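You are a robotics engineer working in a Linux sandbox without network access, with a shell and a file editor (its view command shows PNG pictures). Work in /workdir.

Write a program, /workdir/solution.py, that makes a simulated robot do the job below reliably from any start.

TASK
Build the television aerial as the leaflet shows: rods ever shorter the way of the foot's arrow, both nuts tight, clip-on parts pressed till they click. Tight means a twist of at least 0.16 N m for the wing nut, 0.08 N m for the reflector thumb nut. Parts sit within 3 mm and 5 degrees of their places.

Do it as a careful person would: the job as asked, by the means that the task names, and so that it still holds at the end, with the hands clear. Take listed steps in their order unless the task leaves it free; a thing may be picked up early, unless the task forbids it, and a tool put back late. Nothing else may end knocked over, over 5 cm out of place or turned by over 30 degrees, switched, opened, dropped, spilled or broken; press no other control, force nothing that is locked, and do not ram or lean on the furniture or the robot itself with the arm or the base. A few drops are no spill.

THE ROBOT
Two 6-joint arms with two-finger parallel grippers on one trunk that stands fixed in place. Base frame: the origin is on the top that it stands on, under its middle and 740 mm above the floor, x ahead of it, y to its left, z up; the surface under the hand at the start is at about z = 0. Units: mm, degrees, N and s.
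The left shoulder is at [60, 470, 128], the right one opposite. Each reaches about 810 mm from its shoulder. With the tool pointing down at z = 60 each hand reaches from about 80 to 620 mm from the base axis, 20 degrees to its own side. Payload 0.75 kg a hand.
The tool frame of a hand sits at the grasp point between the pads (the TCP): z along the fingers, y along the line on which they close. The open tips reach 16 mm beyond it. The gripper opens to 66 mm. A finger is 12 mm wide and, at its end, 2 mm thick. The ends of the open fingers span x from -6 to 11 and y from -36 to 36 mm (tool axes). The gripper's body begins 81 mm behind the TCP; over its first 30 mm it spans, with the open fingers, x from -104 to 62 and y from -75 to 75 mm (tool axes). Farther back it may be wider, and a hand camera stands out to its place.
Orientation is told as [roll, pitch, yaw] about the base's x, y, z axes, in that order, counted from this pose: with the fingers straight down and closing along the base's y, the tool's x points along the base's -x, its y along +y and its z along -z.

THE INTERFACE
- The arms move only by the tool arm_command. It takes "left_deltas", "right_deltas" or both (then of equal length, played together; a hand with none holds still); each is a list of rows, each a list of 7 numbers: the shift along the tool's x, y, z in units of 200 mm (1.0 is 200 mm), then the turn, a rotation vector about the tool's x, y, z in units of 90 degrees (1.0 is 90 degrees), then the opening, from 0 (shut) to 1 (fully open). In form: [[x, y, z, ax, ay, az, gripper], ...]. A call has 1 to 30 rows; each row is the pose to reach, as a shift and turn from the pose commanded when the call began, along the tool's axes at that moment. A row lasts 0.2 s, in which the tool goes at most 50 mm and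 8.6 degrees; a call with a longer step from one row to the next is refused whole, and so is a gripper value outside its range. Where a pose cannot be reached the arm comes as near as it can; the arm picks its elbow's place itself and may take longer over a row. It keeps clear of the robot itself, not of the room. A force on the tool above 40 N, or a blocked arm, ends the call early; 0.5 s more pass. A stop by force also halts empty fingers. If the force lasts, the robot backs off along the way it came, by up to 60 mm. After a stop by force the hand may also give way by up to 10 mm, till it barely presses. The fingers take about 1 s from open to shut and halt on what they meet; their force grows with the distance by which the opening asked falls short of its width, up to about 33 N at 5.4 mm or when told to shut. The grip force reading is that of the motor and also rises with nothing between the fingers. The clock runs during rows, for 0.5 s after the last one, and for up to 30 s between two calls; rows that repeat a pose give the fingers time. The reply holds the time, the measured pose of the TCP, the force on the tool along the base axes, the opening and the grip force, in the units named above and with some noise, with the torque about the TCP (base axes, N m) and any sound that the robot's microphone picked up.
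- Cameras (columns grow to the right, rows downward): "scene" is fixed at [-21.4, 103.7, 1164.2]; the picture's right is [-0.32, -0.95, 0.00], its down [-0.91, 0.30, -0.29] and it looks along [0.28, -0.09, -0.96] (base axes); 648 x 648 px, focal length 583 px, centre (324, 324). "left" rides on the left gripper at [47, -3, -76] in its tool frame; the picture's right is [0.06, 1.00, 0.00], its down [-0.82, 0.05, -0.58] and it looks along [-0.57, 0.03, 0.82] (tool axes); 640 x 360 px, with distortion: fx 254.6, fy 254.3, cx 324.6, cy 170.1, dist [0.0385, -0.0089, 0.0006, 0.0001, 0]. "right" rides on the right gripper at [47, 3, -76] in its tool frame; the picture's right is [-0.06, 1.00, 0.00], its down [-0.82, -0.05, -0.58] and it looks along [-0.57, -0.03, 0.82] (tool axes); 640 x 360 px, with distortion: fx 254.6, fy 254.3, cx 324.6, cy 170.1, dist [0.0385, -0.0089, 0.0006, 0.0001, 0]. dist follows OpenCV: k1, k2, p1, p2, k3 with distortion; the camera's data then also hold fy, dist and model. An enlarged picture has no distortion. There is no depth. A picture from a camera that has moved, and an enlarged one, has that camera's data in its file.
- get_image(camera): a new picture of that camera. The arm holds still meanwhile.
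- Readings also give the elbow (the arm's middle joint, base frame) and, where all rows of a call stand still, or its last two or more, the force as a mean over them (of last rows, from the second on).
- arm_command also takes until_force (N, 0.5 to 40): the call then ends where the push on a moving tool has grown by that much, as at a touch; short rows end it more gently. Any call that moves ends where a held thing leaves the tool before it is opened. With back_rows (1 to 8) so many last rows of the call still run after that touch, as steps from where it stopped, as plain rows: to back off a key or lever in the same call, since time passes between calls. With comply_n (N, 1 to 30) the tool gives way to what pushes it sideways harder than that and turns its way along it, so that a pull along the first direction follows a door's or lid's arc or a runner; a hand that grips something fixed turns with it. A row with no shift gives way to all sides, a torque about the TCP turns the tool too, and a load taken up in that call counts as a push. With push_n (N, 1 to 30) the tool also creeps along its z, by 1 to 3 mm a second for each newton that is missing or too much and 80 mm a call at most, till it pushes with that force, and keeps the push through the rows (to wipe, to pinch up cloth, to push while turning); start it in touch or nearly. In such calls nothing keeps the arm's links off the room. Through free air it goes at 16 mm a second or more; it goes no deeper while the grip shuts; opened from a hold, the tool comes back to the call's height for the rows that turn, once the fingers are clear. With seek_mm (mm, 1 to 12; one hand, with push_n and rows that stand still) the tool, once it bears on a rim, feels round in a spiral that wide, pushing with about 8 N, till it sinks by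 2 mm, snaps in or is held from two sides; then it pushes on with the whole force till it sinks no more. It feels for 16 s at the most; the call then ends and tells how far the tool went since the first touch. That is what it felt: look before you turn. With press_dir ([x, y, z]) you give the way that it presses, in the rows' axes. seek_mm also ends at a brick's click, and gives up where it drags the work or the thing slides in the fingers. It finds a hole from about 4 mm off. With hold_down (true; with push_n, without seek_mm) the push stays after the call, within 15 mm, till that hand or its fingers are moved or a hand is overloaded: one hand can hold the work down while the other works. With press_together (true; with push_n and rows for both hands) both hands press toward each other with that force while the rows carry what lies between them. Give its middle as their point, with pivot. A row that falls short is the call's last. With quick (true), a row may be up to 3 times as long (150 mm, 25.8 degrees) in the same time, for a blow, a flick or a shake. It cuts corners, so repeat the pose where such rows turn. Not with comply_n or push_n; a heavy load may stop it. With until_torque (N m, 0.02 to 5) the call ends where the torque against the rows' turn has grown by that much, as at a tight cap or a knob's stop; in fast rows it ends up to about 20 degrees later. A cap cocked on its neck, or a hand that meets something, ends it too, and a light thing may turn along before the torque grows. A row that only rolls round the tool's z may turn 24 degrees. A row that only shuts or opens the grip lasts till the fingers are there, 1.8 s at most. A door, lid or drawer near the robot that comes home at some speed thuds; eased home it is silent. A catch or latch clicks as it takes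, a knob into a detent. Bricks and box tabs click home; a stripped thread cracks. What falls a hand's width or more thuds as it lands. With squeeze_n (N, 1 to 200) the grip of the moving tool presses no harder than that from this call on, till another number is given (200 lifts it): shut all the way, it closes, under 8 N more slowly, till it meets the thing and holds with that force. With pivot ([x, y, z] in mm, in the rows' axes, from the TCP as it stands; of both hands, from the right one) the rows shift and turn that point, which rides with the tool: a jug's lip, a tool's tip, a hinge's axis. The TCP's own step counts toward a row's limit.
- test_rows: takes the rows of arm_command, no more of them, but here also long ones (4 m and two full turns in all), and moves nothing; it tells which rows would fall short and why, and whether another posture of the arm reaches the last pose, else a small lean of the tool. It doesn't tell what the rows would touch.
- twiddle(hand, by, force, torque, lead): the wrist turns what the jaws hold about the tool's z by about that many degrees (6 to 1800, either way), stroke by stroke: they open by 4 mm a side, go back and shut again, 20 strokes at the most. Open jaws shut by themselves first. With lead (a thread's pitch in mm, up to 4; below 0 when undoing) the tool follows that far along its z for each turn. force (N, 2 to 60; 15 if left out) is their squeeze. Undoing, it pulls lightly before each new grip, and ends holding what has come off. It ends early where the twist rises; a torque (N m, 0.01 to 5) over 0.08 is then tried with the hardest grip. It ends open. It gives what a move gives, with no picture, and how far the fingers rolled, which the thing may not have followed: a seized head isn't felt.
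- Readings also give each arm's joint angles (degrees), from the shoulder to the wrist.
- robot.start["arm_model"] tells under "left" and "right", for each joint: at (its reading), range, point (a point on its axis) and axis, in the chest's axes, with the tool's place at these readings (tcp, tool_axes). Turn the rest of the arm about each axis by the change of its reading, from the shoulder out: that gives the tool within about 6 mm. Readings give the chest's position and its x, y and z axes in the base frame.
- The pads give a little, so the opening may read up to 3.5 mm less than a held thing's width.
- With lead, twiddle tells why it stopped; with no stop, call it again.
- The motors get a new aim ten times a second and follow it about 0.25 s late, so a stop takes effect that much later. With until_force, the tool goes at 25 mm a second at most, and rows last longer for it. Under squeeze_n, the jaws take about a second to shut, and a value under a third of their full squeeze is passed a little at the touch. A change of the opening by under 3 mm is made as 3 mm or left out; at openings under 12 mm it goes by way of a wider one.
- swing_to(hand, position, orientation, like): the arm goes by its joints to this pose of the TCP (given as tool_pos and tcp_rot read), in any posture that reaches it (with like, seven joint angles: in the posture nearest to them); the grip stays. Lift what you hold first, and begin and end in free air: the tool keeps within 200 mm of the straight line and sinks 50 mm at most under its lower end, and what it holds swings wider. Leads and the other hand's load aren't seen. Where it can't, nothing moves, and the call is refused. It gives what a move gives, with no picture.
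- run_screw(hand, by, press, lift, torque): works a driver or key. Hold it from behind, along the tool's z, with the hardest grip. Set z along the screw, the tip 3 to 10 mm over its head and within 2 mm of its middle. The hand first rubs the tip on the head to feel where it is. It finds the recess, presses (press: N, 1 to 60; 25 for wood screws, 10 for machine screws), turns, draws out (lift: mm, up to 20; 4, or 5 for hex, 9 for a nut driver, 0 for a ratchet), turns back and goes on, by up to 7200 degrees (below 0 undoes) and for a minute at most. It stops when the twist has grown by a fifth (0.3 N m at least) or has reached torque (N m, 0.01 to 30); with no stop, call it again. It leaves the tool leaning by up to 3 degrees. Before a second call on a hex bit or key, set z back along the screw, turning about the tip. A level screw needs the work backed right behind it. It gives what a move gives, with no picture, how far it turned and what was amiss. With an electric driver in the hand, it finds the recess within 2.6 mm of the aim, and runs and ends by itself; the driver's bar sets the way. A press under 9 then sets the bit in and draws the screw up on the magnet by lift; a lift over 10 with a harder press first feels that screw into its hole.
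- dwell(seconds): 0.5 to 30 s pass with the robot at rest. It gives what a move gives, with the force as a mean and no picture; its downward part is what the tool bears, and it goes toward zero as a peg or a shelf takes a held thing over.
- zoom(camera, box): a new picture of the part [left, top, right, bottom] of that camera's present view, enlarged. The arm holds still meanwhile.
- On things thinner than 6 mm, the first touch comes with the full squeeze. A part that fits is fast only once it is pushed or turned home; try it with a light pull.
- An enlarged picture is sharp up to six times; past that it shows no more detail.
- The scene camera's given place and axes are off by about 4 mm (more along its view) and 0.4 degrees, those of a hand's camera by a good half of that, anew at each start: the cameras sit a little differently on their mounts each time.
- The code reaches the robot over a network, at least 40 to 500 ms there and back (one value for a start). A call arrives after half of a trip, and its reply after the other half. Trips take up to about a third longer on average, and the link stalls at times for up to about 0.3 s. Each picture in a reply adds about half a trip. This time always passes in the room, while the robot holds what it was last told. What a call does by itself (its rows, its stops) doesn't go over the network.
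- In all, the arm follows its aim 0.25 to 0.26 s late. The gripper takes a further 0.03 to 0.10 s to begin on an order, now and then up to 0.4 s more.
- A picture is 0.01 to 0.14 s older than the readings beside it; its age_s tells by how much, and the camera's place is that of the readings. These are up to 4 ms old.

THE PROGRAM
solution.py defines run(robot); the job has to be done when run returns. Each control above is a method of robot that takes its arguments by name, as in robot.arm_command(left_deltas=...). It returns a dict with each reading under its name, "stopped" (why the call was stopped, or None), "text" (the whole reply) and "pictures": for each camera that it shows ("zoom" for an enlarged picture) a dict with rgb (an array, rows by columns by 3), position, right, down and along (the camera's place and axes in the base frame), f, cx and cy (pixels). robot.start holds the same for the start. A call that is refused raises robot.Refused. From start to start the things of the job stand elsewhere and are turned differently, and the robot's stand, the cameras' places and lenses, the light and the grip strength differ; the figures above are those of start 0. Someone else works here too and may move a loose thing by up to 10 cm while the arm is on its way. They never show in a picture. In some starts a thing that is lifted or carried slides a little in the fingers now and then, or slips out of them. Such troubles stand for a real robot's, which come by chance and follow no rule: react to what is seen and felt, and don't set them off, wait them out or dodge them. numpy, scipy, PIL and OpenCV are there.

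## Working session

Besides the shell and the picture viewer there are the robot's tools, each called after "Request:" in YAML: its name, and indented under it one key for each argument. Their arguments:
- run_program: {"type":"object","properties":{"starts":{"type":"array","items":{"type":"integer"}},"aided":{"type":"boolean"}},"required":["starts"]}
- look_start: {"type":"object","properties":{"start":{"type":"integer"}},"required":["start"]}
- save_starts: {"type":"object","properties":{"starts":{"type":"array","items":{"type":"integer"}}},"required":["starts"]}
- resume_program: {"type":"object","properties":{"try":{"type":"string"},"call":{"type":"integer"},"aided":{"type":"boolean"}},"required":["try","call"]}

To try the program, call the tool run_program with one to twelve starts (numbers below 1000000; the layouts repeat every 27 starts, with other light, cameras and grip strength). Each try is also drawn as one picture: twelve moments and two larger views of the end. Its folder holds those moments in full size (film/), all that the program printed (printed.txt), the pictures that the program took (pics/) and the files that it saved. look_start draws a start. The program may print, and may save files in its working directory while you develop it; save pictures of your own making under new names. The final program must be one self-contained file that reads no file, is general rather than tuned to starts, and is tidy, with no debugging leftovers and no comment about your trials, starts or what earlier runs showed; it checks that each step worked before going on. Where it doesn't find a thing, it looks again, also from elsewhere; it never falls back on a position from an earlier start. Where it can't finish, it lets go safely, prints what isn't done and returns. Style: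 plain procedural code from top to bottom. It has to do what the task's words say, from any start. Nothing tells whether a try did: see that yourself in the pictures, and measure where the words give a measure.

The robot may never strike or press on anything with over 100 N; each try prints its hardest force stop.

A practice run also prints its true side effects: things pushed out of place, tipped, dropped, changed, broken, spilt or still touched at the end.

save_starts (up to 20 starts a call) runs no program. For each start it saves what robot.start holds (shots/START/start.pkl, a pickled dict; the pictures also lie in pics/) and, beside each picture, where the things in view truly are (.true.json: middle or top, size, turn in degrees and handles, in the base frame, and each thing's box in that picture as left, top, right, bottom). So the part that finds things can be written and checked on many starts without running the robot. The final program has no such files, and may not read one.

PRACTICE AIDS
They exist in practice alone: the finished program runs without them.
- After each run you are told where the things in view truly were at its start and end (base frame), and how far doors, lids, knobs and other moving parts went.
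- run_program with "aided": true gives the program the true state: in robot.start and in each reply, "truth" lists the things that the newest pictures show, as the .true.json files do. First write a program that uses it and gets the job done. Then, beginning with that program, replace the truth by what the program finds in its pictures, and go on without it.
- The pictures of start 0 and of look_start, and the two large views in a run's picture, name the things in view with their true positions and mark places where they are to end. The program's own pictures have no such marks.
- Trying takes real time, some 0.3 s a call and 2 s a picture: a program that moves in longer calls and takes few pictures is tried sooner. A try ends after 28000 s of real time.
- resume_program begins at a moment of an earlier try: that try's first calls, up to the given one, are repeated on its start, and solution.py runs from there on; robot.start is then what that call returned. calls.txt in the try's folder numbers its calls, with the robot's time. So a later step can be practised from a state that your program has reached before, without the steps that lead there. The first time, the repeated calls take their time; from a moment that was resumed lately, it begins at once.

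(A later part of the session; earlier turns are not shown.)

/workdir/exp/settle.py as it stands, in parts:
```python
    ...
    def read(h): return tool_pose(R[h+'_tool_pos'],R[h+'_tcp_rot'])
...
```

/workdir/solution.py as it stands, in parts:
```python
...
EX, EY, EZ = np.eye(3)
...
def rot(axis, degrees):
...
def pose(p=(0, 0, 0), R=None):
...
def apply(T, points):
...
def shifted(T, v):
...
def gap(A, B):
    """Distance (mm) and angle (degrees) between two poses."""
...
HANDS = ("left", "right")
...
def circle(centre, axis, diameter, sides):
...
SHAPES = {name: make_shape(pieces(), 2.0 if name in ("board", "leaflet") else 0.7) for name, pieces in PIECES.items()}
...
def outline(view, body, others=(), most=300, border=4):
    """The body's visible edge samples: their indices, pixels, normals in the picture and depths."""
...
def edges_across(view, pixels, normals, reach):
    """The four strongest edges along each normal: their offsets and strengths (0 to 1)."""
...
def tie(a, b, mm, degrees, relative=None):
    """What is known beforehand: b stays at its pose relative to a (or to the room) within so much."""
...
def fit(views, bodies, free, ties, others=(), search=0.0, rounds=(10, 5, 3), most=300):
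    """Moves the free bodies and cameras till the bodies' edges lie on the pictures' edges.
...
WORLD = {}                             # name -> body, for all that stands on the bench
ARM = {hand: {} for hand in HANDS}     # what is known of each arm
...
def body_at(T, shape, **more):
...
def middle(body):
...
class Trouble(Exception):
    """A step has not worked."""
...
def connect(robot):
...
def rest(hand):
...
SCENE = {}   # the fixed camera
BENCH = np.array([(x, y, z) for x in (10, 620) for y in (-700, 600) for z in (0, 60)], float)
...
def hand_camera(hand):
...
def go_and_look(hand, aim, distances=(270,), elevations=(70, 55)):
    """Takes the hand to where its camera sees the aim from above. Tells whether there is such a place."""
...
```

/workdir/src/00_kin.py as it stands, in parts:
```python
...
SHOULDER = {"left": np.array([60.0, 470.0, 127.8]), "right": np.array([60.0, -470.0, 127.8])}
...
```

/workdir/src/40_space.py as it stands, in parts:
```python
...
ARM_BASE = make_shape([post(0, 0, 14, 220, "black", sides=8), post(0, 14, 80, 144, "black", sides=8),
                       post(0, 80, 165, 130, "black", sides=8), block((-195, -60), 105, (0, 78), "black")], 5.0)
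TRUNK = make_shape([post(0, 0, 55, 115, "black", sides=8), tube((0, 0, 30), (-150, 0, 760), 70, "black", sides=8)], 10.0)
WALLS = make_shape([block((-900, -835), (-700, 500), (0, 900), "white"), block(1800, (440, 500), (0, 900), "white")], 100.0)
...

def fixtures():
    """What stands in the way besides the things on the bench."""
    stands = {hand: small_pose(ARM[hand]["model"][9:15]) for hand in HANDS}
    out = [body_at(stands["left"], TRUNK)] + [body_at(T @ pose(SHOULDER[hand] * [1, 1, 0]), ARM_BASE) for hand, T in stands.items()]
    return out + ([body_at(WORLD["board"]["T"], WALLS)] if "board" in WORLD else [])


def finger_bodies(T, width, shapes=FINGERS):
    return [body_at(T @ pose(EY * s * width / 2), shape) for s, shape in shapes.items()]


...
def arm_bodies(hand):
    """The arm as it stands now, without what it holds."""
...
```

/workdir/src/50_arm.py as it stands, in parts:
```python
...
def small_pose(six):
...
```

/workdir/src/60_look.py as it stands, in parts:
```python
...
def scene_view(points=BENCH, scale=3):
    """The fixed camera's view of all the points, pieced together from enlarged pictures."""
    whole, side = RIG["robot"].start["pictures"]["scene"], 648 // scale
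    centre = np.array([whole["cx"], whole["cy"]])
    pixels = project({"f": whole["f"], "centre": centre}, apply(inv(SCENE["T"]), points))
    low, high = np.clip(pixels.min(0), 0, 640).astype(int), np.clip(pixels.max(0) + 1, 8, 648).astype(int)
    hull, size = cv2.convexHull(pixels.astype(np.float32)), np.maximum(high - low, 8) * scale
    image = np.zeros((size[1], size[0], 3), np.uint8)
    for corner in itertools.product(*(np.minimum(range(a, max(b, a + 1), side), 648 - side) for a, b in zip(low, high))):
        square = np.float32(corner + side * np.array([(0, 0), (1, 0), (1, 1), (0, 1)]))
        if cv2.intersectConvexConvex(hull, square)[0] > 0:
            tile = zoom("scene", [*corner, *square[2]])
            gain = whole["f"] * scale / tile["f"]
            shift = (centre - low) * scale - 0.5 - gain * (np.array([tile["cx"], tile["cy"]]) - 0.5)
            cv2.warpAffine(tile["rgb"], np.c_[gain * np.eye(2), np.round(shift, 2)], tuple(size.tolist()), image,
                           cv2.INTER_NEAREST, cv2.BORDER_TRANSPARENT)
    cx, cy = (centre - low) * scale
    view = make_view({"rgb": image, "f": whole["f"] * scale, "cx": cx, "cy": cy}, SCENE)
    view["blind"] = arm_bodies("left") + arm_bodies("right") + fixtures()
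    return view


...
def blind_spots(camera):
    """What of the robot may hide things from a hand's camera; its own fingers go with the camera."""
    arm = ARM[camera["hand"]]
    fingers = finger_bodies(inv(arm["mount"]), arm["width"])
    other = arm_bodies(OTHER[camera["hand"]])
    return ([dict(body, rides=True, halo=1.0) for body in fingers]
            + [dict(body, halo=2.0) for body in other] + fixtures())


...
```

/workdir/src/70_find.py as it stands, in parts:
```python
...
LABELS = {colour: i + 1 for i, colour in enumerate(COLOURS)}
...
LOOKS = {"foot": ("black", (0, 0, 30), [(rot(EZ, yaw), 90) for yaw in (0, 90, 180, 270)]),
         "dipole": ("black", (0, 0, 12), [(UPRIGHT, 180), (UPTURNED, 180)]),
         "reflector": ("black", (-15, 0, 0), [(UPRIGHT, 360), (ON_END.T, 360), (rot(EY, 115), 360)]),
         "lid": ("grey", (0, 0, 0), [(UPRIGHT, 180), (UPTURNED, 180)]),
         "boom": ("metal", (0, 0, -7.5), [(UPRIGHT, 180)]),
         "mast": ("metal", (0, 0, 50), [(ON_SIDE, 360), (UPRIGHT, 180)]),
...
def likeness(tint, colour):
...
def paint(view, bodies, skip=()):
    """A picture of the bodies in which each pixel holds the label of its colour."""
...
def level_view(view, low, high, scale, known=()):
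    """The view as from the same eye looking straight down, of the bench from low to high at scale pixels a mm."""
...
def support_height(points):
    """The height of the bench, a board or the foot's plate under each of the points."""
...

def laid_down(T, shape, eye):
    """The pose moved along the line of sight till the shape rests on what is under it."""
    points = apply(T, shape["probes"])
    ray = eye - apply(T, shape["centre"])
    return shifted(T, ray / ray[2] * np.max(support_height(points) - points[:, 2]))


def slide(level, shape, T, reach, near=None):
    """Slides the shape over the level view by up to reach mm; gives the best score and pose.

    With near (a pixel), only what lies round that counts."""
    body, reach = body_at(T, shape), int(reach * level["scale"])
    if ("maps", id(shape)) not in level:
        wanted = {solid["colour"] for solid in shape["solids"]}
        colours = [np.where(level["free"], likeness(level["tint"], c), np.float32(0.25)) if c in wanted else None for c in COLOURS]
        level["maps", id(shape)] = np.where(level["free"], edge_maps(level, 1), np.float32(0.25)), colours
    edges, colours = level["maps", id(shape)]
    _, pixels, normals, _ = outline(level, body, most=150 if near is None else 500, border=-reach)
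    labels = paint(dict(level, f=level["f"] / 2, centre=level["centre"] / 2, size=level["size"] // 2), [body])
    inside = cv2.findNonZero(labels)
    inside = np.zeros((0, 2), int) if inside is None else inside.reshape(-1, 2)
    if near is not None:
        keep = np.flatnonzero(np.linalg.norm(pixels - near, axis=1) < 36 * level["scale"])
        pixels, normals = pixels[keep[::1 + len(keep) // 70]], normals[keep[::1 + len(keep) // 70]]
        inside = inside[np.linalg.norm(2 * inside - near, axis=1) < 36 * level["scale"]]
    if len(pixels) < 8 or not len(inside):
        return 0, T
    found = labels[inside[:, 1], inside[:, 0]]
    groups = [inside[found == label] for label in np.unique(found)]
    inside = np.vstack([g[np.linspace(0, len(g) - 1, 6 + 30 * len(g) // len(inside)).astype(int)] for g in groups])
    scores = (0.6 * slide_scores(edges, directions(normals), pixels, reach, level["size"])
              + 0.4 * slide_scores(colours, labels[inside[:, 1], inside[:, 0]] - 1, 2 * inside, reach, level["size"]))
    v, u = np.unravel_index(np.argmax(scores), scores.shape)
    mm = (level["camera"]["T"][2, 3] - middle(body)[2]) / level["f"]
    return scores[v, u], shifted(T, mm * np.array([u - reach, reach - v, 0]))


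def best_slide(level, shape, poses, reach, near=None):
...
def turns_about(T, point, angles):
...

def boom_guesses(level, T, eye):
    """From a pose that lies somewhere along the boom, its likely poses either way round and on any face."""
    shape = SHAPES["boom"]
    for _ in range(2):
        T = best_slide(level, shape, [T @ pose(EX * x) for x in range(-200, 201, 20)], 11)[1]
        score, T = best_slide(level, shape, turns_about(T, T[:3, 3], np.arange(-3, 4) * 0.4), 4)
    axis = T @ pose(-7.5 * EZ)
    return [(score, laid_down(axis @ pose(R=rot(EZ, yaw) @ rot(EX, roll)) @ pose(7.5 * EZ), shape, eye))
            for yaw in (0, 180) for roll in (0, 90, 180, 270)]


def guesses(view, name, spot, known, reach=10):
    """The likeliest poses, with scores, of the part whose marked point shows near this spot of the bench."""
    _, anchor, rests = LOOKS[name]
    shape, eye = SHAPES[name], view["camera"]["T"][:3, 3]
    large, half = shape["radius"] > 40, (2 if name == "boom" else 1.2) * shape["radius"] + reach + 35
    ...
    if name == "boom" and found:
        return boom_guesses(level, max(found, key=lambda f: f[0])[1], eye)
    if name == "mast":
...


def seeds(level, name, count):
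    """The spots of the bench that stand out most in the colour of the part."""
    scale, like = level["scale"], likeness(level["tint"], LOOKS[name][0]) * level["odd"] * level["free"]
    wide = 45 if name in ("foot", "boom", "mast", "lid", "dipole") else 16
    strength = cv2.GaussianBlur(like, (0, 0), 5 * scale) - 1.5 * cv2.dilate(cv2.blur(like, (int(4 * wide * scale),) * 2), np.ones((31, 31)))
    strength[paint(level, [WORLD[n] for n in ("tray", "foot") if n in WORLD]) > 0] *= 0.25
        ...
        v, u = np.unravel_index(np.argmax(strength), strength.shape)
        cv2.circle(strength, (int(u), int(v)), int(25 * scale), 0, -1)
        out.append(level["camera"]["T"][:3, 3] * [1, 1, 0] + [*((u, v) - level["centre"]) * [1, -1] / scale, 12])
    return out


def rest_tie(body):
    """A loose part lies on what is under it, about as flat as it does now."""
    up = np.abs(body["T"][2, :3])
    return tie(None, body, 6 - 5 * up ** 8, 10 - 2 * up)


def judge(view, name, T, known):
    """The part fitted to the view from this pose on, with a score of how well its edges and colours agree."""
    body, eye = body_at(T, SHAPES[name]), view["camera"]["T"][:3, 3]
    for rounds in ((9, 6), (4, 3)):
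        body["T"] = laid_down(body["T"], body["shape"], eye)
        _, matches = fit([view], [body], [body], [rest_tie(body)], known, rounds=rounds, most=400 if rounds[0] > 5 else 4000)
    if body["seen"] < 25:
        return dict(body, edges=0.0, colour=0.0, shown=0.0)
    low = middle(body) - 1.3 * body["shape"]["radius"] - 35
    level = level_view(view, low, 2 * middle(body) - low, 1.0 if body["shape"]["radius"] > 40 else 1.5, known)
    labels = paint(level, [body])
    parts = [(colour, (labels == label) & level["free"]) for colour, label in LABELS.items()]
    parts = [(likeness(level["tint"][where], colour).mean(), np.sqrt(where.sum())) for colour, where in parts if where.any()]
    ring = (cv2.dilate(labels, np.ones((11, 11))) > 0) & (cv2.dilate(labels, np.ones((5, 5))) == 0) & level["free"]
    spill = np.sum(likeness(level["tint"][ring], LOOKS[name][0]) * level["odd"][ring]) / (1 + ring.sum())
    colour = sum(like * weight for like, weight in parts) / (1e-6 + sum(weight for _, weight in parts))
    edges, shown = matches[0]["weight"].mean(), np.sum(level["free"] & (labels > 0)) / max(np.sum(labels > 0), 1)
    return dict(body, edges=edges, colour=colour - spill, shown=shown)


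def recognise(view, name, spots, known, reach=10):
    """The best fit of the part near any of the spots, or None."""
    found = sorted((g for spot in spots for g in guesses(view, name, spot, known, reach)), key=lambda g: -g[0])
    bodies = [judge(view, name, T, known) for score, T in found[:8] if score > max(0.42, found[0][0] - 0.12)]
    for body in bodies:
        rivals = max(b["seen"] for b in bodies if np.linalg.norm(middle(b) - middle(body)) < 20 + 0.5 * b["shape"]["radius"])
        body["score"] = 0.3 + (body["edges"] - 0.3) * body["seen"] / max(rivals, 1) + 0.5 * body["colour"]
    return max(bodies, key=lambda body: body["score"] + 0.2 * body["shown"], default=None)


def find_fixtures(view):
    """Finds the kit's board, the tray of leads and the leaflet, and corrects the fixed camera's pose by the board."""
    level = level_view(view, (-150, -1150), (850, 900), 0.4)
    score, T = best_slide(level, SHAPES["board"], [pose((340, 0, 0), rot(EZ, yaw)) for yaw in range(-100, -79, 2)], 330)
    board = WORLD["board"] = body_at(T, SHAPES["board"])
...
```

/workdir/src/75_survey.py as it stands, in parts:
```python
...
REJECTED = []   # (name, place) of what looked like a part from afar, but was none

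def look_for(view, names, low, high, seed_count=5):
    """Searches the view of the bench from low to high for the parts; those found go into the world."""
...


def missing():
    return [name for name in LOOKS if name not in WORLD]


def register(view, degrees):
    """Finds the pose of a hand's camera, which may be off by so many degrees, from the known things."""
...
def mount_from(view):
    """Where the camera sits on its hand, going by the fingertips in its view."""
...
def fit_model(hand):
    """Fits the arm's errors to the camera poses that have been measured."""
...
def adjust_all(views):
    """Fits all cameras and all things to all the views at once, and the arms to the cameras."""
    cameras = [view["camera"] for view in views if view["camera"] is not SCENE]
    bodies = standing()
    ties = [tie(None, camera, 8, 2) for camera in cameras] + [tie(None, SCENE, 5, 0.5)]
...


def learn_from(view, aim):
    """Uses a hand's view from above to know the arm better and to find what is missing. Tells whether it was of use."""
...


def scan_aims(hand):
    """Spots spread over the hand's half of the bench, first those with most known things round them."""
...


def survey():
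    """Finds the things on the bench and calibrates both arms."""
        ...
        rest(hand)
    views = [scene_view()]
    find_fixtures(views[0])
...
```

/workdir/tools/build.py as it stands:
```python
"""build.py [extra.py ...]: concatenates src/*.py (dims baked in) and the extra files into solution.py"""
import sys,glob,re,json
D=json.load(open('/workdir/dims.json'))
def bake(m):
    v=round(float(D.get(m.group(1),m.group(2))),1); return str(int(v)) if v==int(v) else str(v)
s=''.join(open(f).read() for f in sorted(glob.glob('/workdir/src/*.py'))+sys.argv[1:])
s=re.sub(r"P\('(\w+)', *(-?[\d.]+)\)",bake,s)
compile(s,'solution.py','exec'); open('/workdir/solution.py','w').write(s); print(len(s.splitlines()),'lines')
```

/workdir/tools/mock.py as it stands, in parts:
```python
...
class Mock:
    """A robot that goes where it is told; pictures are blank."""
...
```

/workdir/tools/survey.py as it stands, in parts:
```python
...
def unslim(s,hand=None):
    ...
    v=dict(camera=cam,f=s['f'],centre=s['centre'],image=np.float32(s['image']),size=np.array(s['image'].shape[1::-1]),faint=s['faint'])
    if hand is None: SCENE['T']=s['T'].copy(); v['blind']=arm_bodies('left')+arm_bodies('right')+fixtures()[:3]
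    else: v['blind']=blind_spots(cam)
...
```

View /tmp/v/a.png

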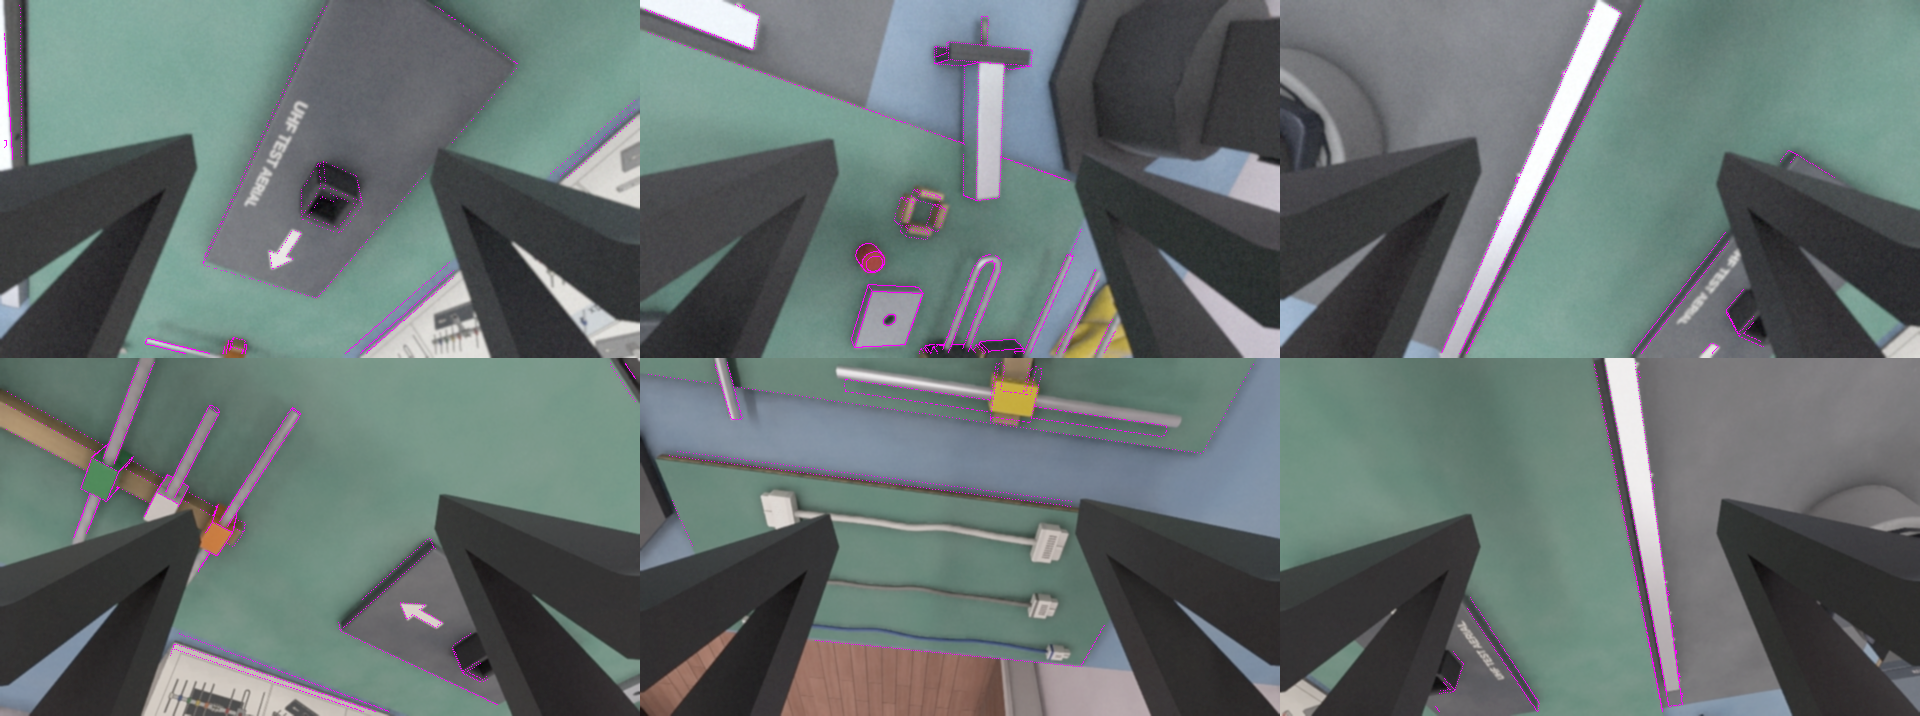

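```bash
cd /workdir && python - <<'E'
s=open('src/70_find.py').read()
a=s.index('def laid_down'); b=s.index('def slide(')
s=s[:a]+'''def laid_down(T, shape, eye):
    """The pose moved along the line of sight till the shape rests on what is under it."""
    points = apply(T, shape["probes"])
    ray = eye - apply(T, shape["centre"])
    ground = support_height(points)
    rise = np.max(ground - points[:, 2]) if np.mean(ground > ground.min()) > 0.25 else ground.min() - points[:, 2].min()
    return shifted(T, ray / ray[2] * rise)


'''+s[b:]
a=s.index('def boom_guesses'); b=s.index('def guesses')
s=s[:a]+'''def whole_boom(level, T):
    """From a pose that lies somewhere along the boom, the one that has both ends right."""
    for _ in range(2):
        T = best_slide(level, SHAPES["boom"], [T @ pose(EX * x) for x in range(-200, 201, 20)], 11)[1]
        score, T = best_slide(level, SHAPES["boom"], turns_about(T, T[:3, 3], np.arange(-3, 4) * 0.4), 4)
    return score, T


'''+s[b:]
s=s.replace('''        return boom_guesses(level, max(found, key=lambda f: f[0])[1], eye)''','''        return [whole_boom(level, max(found, key=lambda f: f[0])[1])]''')
a=s.index('def rest_tie'); b=s.index('def find_fixtures')
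s=s[:a]+'''def rest_tie(body):
    """A loose part lies on what is under it, about as flat as it does now; at a board's edge that is less sure."""
    up, points = np.abs(body["T"][2, :3]), apply(body["T"], body["shape"]["probes"])
    edge = np.ptp(support_height(points + 4 * np.sign(points - middle(body)))) > 1
    return tie(None, body, 6 - (2 if edge else 5) * up ** 8, 12 if edge else 4 + 6 * up)


def in_view(views, body):
    """The views in which enough of the body shows."""
    return [view for view in views if len(outline(view, body, most=40)[0]) >= 20]


def best_twin(views, body, known):
    """The boom either way round and on any face: the pose whose pegs, hole and stud the views bear out."""
    def evidence(T):
        twin = body_at(T, body["shape"])
        total = 0.0
        for view in views:
            index, pixels, normals, _ = outline(view, twin, known, 4000)
            small = np.abs(body["shape"]["points"][index, 1]) < 4
            small &= np.abs(body["shape"]["points"][index, 0]) < 206
            if small.any():
                offsets, strength = edges_across(view, pixels[small], normals[small], 3)
                total += np.sum((strength * np.exp(-0.5 * (offsets / 1.5) ** 2)).max(1) - 0.12)
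        return total

    return max((body["T"] @ pose(-7.5 * EZ, rot(EZ, yaw) @ rot(EX, roll)) @ pose(7.5 * EZ)
                for yaw in (0, 180) for roll in (0, 90, 180, 270)), key=evidence)


def colour_score(view, name, body, known):
    """How well the colours in and round the body's outline agree with it, and which share of it is in sight."""
    low = middle(body) - 1.3 * body["shape"]["radius"] - 35
    level = level_view(view, low, 2 * middle(body) - low, 1.0 if body["shape"]["radius"] > 40 else 1.5, known)
    labels, own = paint(level, [body]), LOOKS[name][0]
    likes = {colour: likeness(level["tint"][where], colour) for colour, label in LABELS.items()
             if (where := (labels == label) & level["free"]).any()}
    if own not in likes:
        return 0.0, 0.0
    ring = (cv2.dilate(labels, np.ones((11, 11))) > 0) & (cv2.dilate(labels, np.ones((5, 5))) == 0) & level["free"]
    spill = np.sum(likeness(level["tint"][ring], own) * level["odd"][ring]) / (1 + ring.sum())
    return (likes[own].mean() + np.concatenate([*likes.values()]).mean()) / 2 - spill, level["free"][labels > 0].mean()


def judge(views, name, T, known):
    """The part fitted to the views from this pose on, with how well its edges and colours agree with them."""
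    body, eye = body_at(T, SHAPES[name], edges=0.0, colour=0.0, shown=0.0, seen=0), views[0]["camera"]["T"][:3, 3]
    body["T"] = laid_down(T, body["shape"], eye)
    views = in_view(views, body)
    if not views:
        return body
    fit(views, [body], [body], [rest_tie(body)], known, search=5 * (len(views) > 1), rounds=(9, 6))
    if name == "boom":
        body["T"] = best_twin(views, body, known)
    if len(views) == 1:
        body["T"] = laid_down(body["T"], body["shape"], eye)
    _, matches = fit(views, [body], [body], [rest_tie(body)], known, rounds=(4, 3), most=1500)
    if body["seen"] > 25:
        colours, shares = np.array([colour_score(view, name, body, known) for view in views]).T
        body.update(edges=np.concatenate([m["weight"] for m in matches]).mean(), shown=shares.max(),
                    colour=np.average(colours, weights=shares + 1e-6))
    return body


def recognise(views, name, spots, known, reach=10):
    """The best fit of the part near any of the spots, each of which goes with a view; or None."""
    found = sorted((g for view, spot in spots for g in guesses(view, name, spot, known, reach)), key=lambda g: -g[0])
    bodies = [judge(views, name, T, known) for score, T in found[:8] if score > max(0.4, found[0][0] - 0.15)]
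    for body in bodies:
        rivals = max(b["seen"] for b in bodies if np.linalg.norm(middle(b) - middle(body)) < 20 + 0.5 * b["shape"]["radius"])
        body["score"] = 0.3 + (body["edges"] - 0.3) * body["seen"] / max(rivals, 1) + 0.5 * body["colour"]
    return max(bodies, key=lambda body: body["score"] + 0.2 * body["shown"], default=None)


'''+s[b:]
open('src/70_find.py','w').write(s)
s=open('src/75_survey.py').read()
a=s.index('def look_for'); b=s.index('def missing')
s=s[:a]+'''def look_for(views, names, least=0.9):
    """Searches the views for the parts; those found go into the world. A view tells the "area" that it shows."""
    for name in names:
        known, spots = [body for other, body in WORLD.items() if other != name], []
        for view in views:
            if "area" in view:
                level = level_view(view, *view["area"], 1.0, known)
                spots += [(strength, view, spot) for strength, spot in seeds(level, name, 5)]
        chosen = []
        for _, view, spot in sorted(spots, key=lambda s: -s[0]):
            if (sum(np.linalg.norm(spot - other) < 20 for _, other in chosen) < 2 and len(chosen) < 4 + len(views) // 2
                    and not any(name == other and np.linalg.norm((spot - place)[:2]) < 25 for other, place in REJECTED)):
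                chosen.append((view, spot))
        body = recognise(views, name, chosen, known)
        if body and body["shown"] > 0.45 and body["score"] > least:
            WORLD[name] = body


'''+s[b:]
a=s.index('def learn_from'); b=s.index('def scan_aims')
s=s[:a]+'''def learn_from(view):
    """Uses a hand's wide view to know the arm better. Tells whether it was of use."""
    camera = view["camera"]
    arm = ARM[camera["hand"]]
    if not (len(arm["samples"]) > 1 and register(view, 2) or register(view, 4 if len(arm["samples"]) > 2 else 8)):
        return False
    camera["doubt"] = np.diag([1.5] * 3 + [np.radians(0.3)] * 3) ** 2
    arm["samples"].append(camera)
    fit_model(camera["hand"])
    return True


'''+s[b:]
a=s.index('    views = [scene_view()]')
s=s[:a]+'''    views = [dict(scene_view(), area=(BENCH.min(0), BENCH.max(0)))]
    find_fixtures(views[0])
    look_for(views, missing(), 1.0)
    for hand in HANDS:
        mounts = []
        for aim in scan_aims(hand):
            if go_and_look(hand, aim):
                camera = hand_camera(hand)
                wide, close = hand_view(camera), dict(hand_view(camera, aim, 260), area=(aim - 230, aim + 230))
                mounts.append(mount_from(close))
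                ARM[hand]["mount"] = mounts[np.argmin([sum(gap(a, b)[0] for b in mounts) for a in mounts])]
                wide["blind"] = close["blind"] = blind_spots(camera)
                if learn_from(wide):
                    views += [wide, close]
        rest(hand)
        if len(ARM[hand]["samples"]) < 3:
            raise Trouble(f"the {hand} camera does not see enough of the bench")
    adjust_all(views)
'''
s=s.replace('''    cameras = [view["camera"] for view in views if view["camera"] is not SCENE]
''','''    cameras = list({id(view["camera"]): view["camera"] for view in views if view["camera"] is not SCENE}.values())
''')
open('src/75_survey.py','w').write(s)
s=open('src/70_find.py').read()
s=s.replace('''        cv2.circle(strength, (int(u), int(v)), int(25 * scale), 0, -1)
        out.append(level["camera"]["T"][:3, 3] * [1, 1, 0] + [*((u, v) - level["centre"]) * [1, -1] / scale, 12])''','''        out.append((strength[v, u], level["camera"]["T"][:3, 3] * [1, 1, 0] + [*((u, v) - level["centre"]) * [1, -1] / scale, 12]))
        cv2.circle(strength, (int(u), int(v)), int(25 * scale), 0, -1)''')
s=s.replace('''    """The spots of the bench that stand out most in the colour of the part."""''','''    """The spots of the bench that stand out most in the colour of the part, and by how much."""''')
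s=s.replace('''    wide = 45 if name in ("foot", "boom", "mast", "lid", "dipole") else 16
''','''    wide = 40 if name in ("foot", "boom", "mast", "lid", "dipole", "reflector") else 16
''').replace("- 1.5 * cv2.dilate(cv2.blur","- 1.0 * cv2.dilate(cv2.blur")
open('src/70_find.py','w').write(s)
E
cat > exp/collect.py <<'E'

import pickle,time,traceback,resource
def slim(v):
    return dict(image=np.uint8(np.clip(v['image']+.5,0,255)),f=v['f'],centre=v['centre'],faint=v['faint'],T=v['camera']['T'],arms={h:{k:ARM[h][k] for k in('q','width','T','mount')} for h in HANDS})
D={'views':[]}
_sv,_hv=scene_view,hand_view
def scene_view():
    v=_sv(); D['scene']=slim(v); return v
def hand_view(c,aim=None,size=None):
    v=_hv(c,aim,size); D['views'].append((c['hand'],aim,slim(v))); return v
def run(robot):
    t=time.time(); connect(robot)
    try: survey()
    except Exception: traceback.print_exc()
    print(missing(),len(D['views']),round(time.time()-t),round(time.process_time()),resource.getrusage(0).ru_maxrss//1000)
    pickle.dump(D,open('survey.pkl','wb'))
E
python tools/build.py exp/collect.py; head -c 300 solution.py; free -m
```

```text
1456 lines
import itertools
import cv2
import numpy as np
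from scipy.optimize import least_squares
from scipy.spatial.transform import Rotation

# ---------------------------------------------------------------- poses (4 x 4, mm)

EX, EY, EZ = np.eye(3)


def unit(v):
    v = np.asarray(v, float)
    return v                total        used        free      shared  buff/cache   available
Mem:            3984         330        3454          13         420        3654
Swap:              0           0           0
```

```bash
cd /workdir && python - <<'E'
s=open('src/40_space.py').read()
a=s.index('def fixtures'); b=s.index('def finger_bodies')
s=s[:a]+'''def robot_stands():
    stands = {hand: small_pose(ARM[hand]["model"][9:15]) for hand in HANDS}
    return [body_at(stands["left"], TRUNK)] + [body_at(T @ pose(SHOULDER[hand] * [1, 1, 0]), ARM_BASE) for hand, T in stands.items()]


def fixtures():
    """What stands in the way besides the things on the bench."""
    return robot_stands() + ([body_at(WORLD["board"]["T"], WALLS)] if "board" in WORLD else [])


'''+s[b:]
open('src/40_space.py','w').write(s)
s=open('src/60_look.py').read()
s=s.replace('arm_bodies("right") + fixtures()','arm_bodies("right") + robot_stands()').replace('for body in other] + fixtures())','for body in other] + robot_stands())')
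open('src/60_look.py','w').write(s)
E
sed -i 's/fixtures()\[:3\]/robot_stands()/' tools/survey.py; python tools/build.py exp/collect.py; cat > /tmp/m.py <<'E'
import sys; sys.path.insert(0,'/workdir/tools')
from mock import *
import dev,os
os.chdir('/tmp'); exec(open('/workdir/exp/collect.py').read(),dev.__dict__); dev.run(Mock(1))
E
python /tmp/m.py 2>&1 | tail -5
```

```text
1459 lines
  File "<string>", line 13, in run
  File "/workdir/src/75_survey.py", line 132, in survey
    raise Trouble(f"the {hand} camera does not see enough of the bench")
dev.Trouble: the left camera does not see enough of the bench
['foot', 'dipole', 'reflector', 'boom', 'red', 'orange', 'yellow', 'green', 'blue', 'white', 'balun', 'wing nut', 'thumb nut', 'cap'] 10 19 21 341
```

Request:
run_program:
  starts: [2,9,14,16,11,7]

```text
start 2: the program ran to its end; ended at 90 s after 44 calls; force stops 0; side effects: none; picture: runs/012_start2/film.png
truly, at the start (base frame, mm): aerial boom middle [151.0, -44.0, 8.0], turned 91.0 degrees; boom clamp middle [94.0, -282.0, 6.0], turned -83.0 degrees; reflector grid middle [360.0, 425.0, 58.0], turned -90.0 degrees; balun board middle [448.0, 264.0, 24.0], turned -107.0 degrees; aerial mast middle [146.0, 306.0, 16.0], turned -72.0 degrees; wing nut middle [261.0, -278.0, 15.0], turned 120.0 degrees; red aerial rod middle [224.0, -334.0, 15.0], turned -5.0 degrees; orange aerial rod middle [385.0, -225.0, 21.0], turned -90.0 degrees; yellow aerial rod middle [385.0, -400.0, 21.0], turned -90.0 degrees; green aerial rod middle [385.0, -295.0, 21.0], turned -90.0 degrees; blue aerial rod middle [385.0, -365.0, 21.0], turned -90.0 degrees; white aerial rod middle [385.0, -260.0, 21.0], turned -90.0 degrees; reflector thumb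 nut middle [157.0, -326.0, 7.0], turned -94.0 degrees; dipole loop middle [360.0, 350.0, 26.0], turned -90.0 degrees; grey dipole lid middle [315.0, 285.0, 13.0], turned -90.0 degrees; red dust cap middle [265.0, 255.0, 17.0], turned -2.0 degrees
truly, at the end (base frame, mm): aerial boom middle [151.0, -44.0, 8.0], turned 91.0 degrees; boom clamp middle [94.0, -282.0, 6.0], turned -83.0 degrees; reflector grid middle [360.0, 425.0, 58.0], turned -90.0 degrees; balun board middle [448.0, 264.0, 24.0], turned -107.0 degrees; aerial mast middle [146.0, 306.0, 16.0], turned -72.0 degrees; wing nut middle [261.0, -278.0, 15.0], turned 120.0 degrees; red aerial rod middle [224.0, -334.0, 15.0], turned -5.0 degrees; orange aerial rod middle [385.0, -225.0, 21.0], turned -90.0 degrees; yellow aerial rod middle [385.0, -400.0, 21.0], turned -90.0 degrees; green aerial rod middle [385.0, -295.0, 21.0], turned -90.0 degrees; blue aerial rod middle [385.0, -365.0, 21.0], turned -90.0 degrees; white aerial rod middle [385.0, -260.0, 21.0], turned -90.0 degrees; reflector thumb nut middle [157.0, -326.0, 7.0], turned -94.0 degrees; dipole loop middle [360.0, 350.0, 26.0], turned -90.0 degrees; grey dipole lid middle [315.0, 285.0, 13.0], turned -90.0 degrees; red dust cap middle [265.0, 255.0, 17.0], turned -2.0 degrees
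['red', 'yellow', 'green', 'blue', 'white'] 20 101 22 373

start 9: the program ran to its end; ended at 84 s after 46 calls; force stops 0; side effects: none; picture: runs/012_start9/film.png
truly, at the start (base frame, mm): aerial boom middle [205.0, -80.0, 20.0], turned -90.0 degrees; boom clamp middle [193.0, -529.0, 9.0], turned -35.0 degrees; reflector grid middle [360.0, 325.0, 58.0], turned -90.0 degrees; balun board middle [523.0, 182.0, 21.0], turned -139.0 degrees; aerial mast middle [205.0, 271.0, 19.0], turned -65.0 degrees; wing nut middle [256.0, -374.0, 15.0], turned 146.0 degrees; red aerial rod middle [385.0, -430.0, 21.0], turned -90.0 degrees; orange aerial rod middle [385.0, -325.0, 21.0], turned -90.0 degrees; yellow aerial rod middle [429.0, -536.0, 13.0], turned -97.0 degrees; green aerial rod middle [385.0, -395.0, 21.0], turned -90.0 degrees; blue aerial rod middle [385.0, -465.0, 21.0], turned -90.0 degrees; white aerial rod middle [385.0, -360.0, 21.0], turned -90.0 degrees; reflector thumb nut middle [508.0, -378.0, 15.0], turned -70.0 degrees; dipole loop middle [360.0, 250.0, 26.0], turned -90.0 degrees; grey dipole lid middle [315.0, 185.0, 13.0], turned -90.0 degrees; red dust cap middle [319.0, 396.0, 7.0], turned -180.0 degrees
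truly, at the end (base frame, mm): aerial boom middle [205.0, -80.0, 20.0], turned -90.0 degrees; boom clamp middle [193.0, -529.0, 9.0], turned -35.0 degrees; reflector grid middle [360.0, 325.0, 58.0], turned -90.0 degrees; balun board middle [523.0, 182.0, 21.0], turned -139.0 degrees; aerial mast middle [205.0, 271.0, 19.0], turned -65.0 degrees; wing nut middle [256.0, -374.0, 15.0], turned 146.0 degrees; red aerial rod middle [385.0, -430.0, 21.0], turned -90.0 degrees; orange aerial rod middle [385.0, -325.0, 21.0], turned -90.0 degrees; yellow aerial rod middle [429.0, -536.0, 13.0], turned -97.0 degrees; green aerial rod middle [385.0, -395.0, 21.0], turned -90.0 degrees; blue aerial rod middle [385.0, -465.0, 21.0], turned -90.0 degrees; white aerial rod middle [385.0, -360.0, 21.0], turned -90.0 degrees; reflector thumb nut middle [508.0, -378.0, 15.0], turned -70.0 degrees; dipole loop middle [360.0, 250.0, 26.0], turned -90.0 degrees; grey dipole lid middle [315.0, 185.0, 13.0], turned -90.0 degrees; red dust cap middle [319.0, 396.0, 7.0], turned -180.0 degrees
['boom', 'orange', 'green', 'white', 'balun', 'clamp', 'wing nut', 'cap'] 20 101 20 355

start 14: the program ran to its end; ended at 103 s after 48 calls; force stops 0; side effects: none; picture: runs/012_start14/film.png
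truly, at the start (base frame, mm): aerial boom middle [205.0, -80.0, 20.0], turned -90.0 degrees; boom clamp middle [220.0, -527.0, 11.0], turned 89.0 degrees; reflector grid middle [403.0, 315.0, 58.0], turned -87.0 degrees; balun board middle [519.0, 187.0, 21.0], turned 136.0 degrees; aerial mast middle [149.0, 237.0, 16.0], turned 52.0 degrees; wing nut middle [266.0, -479.0, 15.0], turned -16.0 degrees; red aerial rod middle [385.0, -430.0, 21.0], turned -90.0 degrees; orange aerial rod middle [385.0, -325.0, 21.0], turned -90.0 degrees; yellow aerial rod middle [385.0, -500.0, 21.0], turned -90.0 degrees; green aerial rod middle [385.0, -395.0, 21.0], turned -90.0 degrees; blue aerial rod middle [385.0, -465.0, 21.0], turned -90.0 degrees; white aerial rod middle [385.0, -360.0, 21.0], turned -90.0 degrees; reflector thumb nut middle [187.0, -424.0, 15.0], turned -106.0 degrees; dipole loop middle [360.0, 250.0, 26.0], turned -90.0 degrees; grey dipole lid middle [326.0, 167.0, 13.0], turned -54.0 degrees; red dust cap middle [415.0, 152.0, 17.0], turned 142.0 degrees
truly, at the end (base frame, mm): aerial boom middle [205.0, -80.0, 20.0], turned -90.0 degrees; boom clamp middle [220.0, -527.0, 11.0], turned 89.0 degrees; reflector grid middle [403.0, 315.0, 58.0], turned -87.0 degrees; balun board middle [519.0, 187.0, 21.0], turned 136.0 degrees; aerial mast middle [149.0, 237.0, 16.0], turned 52.0 degrees; wing nut middle [266.0, -479.0, 15.0], turned -16.0 degrees; red aerial rod middle [385.0, -430.0, 21.0], turned -90.0 degrees; orange aerial rod middle [385.0, -325.0, 21.0], turned -90.0 degrees; yellow aerial rod middle [385.0, -500.0, 21.0], turned -90.0 degrees; green aerial rod middle [385.0, -395.0, 21.0], turned -90.0 degrees; blue aerial rod middle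 [385.0, -465.0, 21.0], turned -90.0 degrees; white aerial rod middle [385.0, -360.0, 21.0], turned -90.0 degrees; reflector thumb nut middle [187.0, -424.0, 15.0], turned -106.0 degrees; dipole loop middle [360.0, 250.0, 26.0], turned -90.0 degrees; grey dipole lid middle [326.0, 167.0, 13.0], turned -54.0 degrees; red dust cap middle [415.0, 152.0, 17.0], turned 142.0 degrees
['foot', 'dipole', 'reflector', 'boom', 'mast', 'orange', 'white', 'clamp', 'wing nut'] 20 112 20 361

start 16: the program ran to its end; ended at 84 s after 45 calls; force stops 0; side effects: none; picture: runs/012_start16/film.png
truly, at the start (base frame, mm): aerial boom middle [172.0, -34.0, 20.0], turned -83.0 degrees; boom clamp middle [141.0, -318.0, 6.0], turned -117.0 degrees; reflector grid middle [360.0, 425.0, 58.0], turned -90.0 degrees; balun board middle [523.0, 374.0, 21.0], turned 75.0 degrees; aerial mast middle [127.0, 295.0, 14.0], turned 146.0 degrees; wing nut middle [238.0, -410.0, 15.0], turned 42.0 degrees; red aerial rod middle [385.0, -330.0, 21.0], turned -90.0 degrees; orange aerial rod middle [385.0, -225.0, 21.0], turned -90.0 degrees; yellow aerial rod middle [385.0, -400.0, 21.0], turned -90.0 degrees; green aerial rod middle [385.0, -295.0, 21.0], turned -90.0 degrees; blue aerial rod middle [385.0, -365.0, 21.0], turned -90.0 degrees; white aerial rod middle [357.0, -255.0, 15.0], turned 177.0 degrees; reflector thumb nut middle [186.0, -401.0, 15.0], turned 177.0 degrees; dipole loop middle [360.0, 350.0, 26.0], turned -90.0 degrees; grey dipole lid middle [338.0, 258.0, 13.0], turned -66.0 degrees; red dust cap middle [498.0, 320.0, 17.0], turned 11.0 degrees
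truly, at the end (base frame, mm): aerial boom middle [172.0, -34.0, 20.0], turned -83.0 degrees; boom clamp middle [141.0, -318.0, 6.0], turned -117.0 degrees; reflector grid middle [360.0, 425.0, 58.0], turned -90.0 degrees; balun board middle [523.0, 374.0, 21.0], turned 75.0 degrees; aerial mast middle [127.0, 295.0, 14.0], turned 146.0 degrees; wing nut middle [238.0, -410.0, 15.0], turned 42.0 degrees; red aerial rod middle [385.0, -330.0, 21.0], turned -90.0 degrees; orange aerial rod middle [385.0, -225.0, 21.0], turned -90.0 degrees; yellow aerial rod middle [385.0, -400.0, 21.0], turned -90.0 degrees; green aerial rod middle [385.0, -295.0, 21.0], turned -90.0 degrees; blue aerial rod middle [385.0, -365.0, 21.0], turned -90.0 degrees; white aerial rod middle [357.0, -255.0, 15.0], turned 177.0 degrees; reflector thumb nut middle [186.0, -401.0, 15.0], turned 177.0 degrees; dipole loop middle [360.0, 350.0, 26.0], turned -90.0 degrees; grey dipole lid middle [338.0, 258.0, 13.0], turned -66.0 degrees; red dust cap middle [498.0, 320.0, 17.0], turned 11.0 degrees
['dipole', 'reflector', 'boom', 'mast', 'white', 'balun', 'wing nut'] 20 104 23 376

start 11: the program ran to its end; ended at 96 s after 45 calls; force stops 0; side effects: none; picture: runs/012_start11/film.png
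truly, at the start (base frame, mm): aerial boom middle [132.0, -210.0, 17.0], turned -80.0 degrees; reflector grid middle [360.0, 225.0, 58.0], turned -90.0 degrees; balun board middle [474.0, 65.0, 24.0], turned 38.0 degrees; aerial mast middle [182.0, 143.0, 19.0], turned 141.0 degrees; wing nut middle [213.0, -593.0, 15.0], turned 101.0 degrees; red aerial rod middle [385.0, -530.0, 21.0], turned -90.0 degrees; orange aerial rod middle [385.0, -425.0, 21.0], turned -90.0 degrees; yellow aerial rod middle [385.0, -600.0, 21.0], turned -90.0 degrees; green aerial rod middle [385.0, -495.0, 21.0], turned -90.0 degrees; blue aerial rod middle [385.0, -565.0, 21.0], turned -90.0 degrees; white aerial rod middle [249.0, -459.0, 15.0], turned 81.0 degrees; reflector thumb nut middle [285.0, -561.0, 15.0], turned 141.0 degrees; dipole loop middle [360.0, 150.0, 26.0], turned -90.0 degrees; grey dipole lid middle [274.0, 59.0, 13.0], turned -50.0 degrees; red dust cap middle [452.0, 296.0, 7.0], turned 179.0 degrees; yellow cloth middle [320.0, 434.0, 20.0], its own corners [[227.0, 503.0, 1.0], [262.0, 402.0, 1.0], [383.0, 339.0, 1.0], [313.0, 520.0, 18.0]], 22% lying open
truly, at the end (base frame, mm): aerial boom middle [132.0, -210.0, 17.0], turned -80.0 degrees; boom clamp middle [122.0, -644.0, 6.0], turned -22.0 degrees; reflector grid middle [360.0, 225.0, 58.0], turned -90.0 degrees; balun board middle [474.0, 65.0, 24.0], turned 38.0 degrees; aerial mast middle [182.0, 143.0, 19.0], turned 141.0 degrees; wing nut middle [213.0, -593.0, 15.0], turned 101.0 degrees; red aerial rod middle [385.0, -530.0, 21.0], turned -90.0 degrees; orange aerial rod middle [385.0, -425.0, 21.0], turned -90.0 degrees; yellow aerial rod middle [385.0, -600.0, 21.0], turned -90.0 degrees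; green aerial rod middle [385.0, -495.0, 21.0], turned -90.0 degrees; blue aerial rod middle [385.0, -565.0, 21.0], turned -90.0 degrees; white aerial rod middle [249.0, -459.0, 15.0], turned 81.0 degrees; reflector thumb nut middle [285.0, -561.0, 15.0], turned 141.0 degrees; dipole loop middle [360.0, 150.0, 26.0], turned -90.0 degrees; grey dipole lid middle [274.0, 59.0, 13.0], turned -50.0 degrees; red dust cap middle [452.0, 296.0, 7.0], turned 179.0 degrees
['lid', 'boom', 'clamp', 'wing nut', 'thumb nut'] 20 108 22 321

start 7: the program ran to its end; ended at 95 s after 44 calls; force stops 0; side effects: none; picture: runs/012_start7/film.png
truly, at the start (base frame, mm): aerial boom middle [233.0, -122.0, 20.0], turned 95.0 degrees; boom clamp middle [135.0, -308.0, 6.0], turned -51.0 degrees; reflector grid middle [360.0, 325.0, 58.0], turned -90.0 degrees; balun board middle [415.0, 175.0, 24.0], turned 105.0 degrees; aerial mast middle [202.0, 292.0, 19.0], turned -101.0 degrees; wing nut middle [249.0, -374.0, 15.0], turned 38.0 degrees; red aerial rod middle [356.0, -427.0, 15.0], turned -5.0 degrees; orange aerial rod middle [385.0, -325.0, 21.0], turned -90.0 degrees; yellow aerial rod middle [385.0, -500.0, 21.0], turned -90.0 degrees; green aerial rod middle [385.0, -395.0, 21.0], turned -90.0 degrees; blue aerial rod middle [385.0, -465.0, 21.0], turned -90.0 degrees; white aerial rod middle [385.0, -360.0, 21.0], turned -90.0 degrees; reflector thumb nut middle [194.0, -372.0, 15.0], turned -76.0 degrees; dipole loop middle [387.0, 245.0, 26.0], turned -82.0 degrees; grey dipole lid middle [328.0, 160.0, 13.0], turned 8.0 degrees; aerial foot middle [365.0, -70.0, 28.0], turned -90.0 degrees
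truly, at the end (base frame, mm): aerial boom middle [233.0, -122.0, 20.0], turned 95.0 degrees; boom clamp middle [135.0, -308.0, 6.0], turned -51.0 degrees; reflector grid middle [360.0, 325.0, 58.0], turned -90.0 degrees; balun board middle [415.0, 175.0, 24.0], turned 105.0 degrees; aerial mast middle [202.0, 292.0, 19.0], turned -101.0 degrees; wing nut middle [249.0, -374.0, 15.0], turned 38.0 degrees; red aerial rod middle [356.0, -427.0, 15.0], turned -5.0 degrees; orange aerial rod middle [385.0, -325.0, 21.0], turned -90.0 degrees; yellow aerial rod middle [385.0, -500.0, 21.0], turned -90.0 degrees; green aerial rod middle [385.0, -395.0, 21.0], turned -90.0 degrees; blue aerial rod middle [385.0, -465.0, 21.0], turned -90.0 degrees; white aerial rod middle [385.0, -360.0, 21.0], turned -90.0 degrees; reflector thumb nut middle [194.0, -372.0, 15.0], turned -76.0 degrees; dipole loop middle [387.0, 245.0, 26.0], turned -82.0 degrees; grey dipole lid middle [328.0, 160.0, 13.0], turned 8.0 degrees; red dust cap middle [545.0, 212.0, 9.0], turned 119.0 degrees
['boom', 'red', 'clamp', 'wing nut'] 20 108 24 338
```

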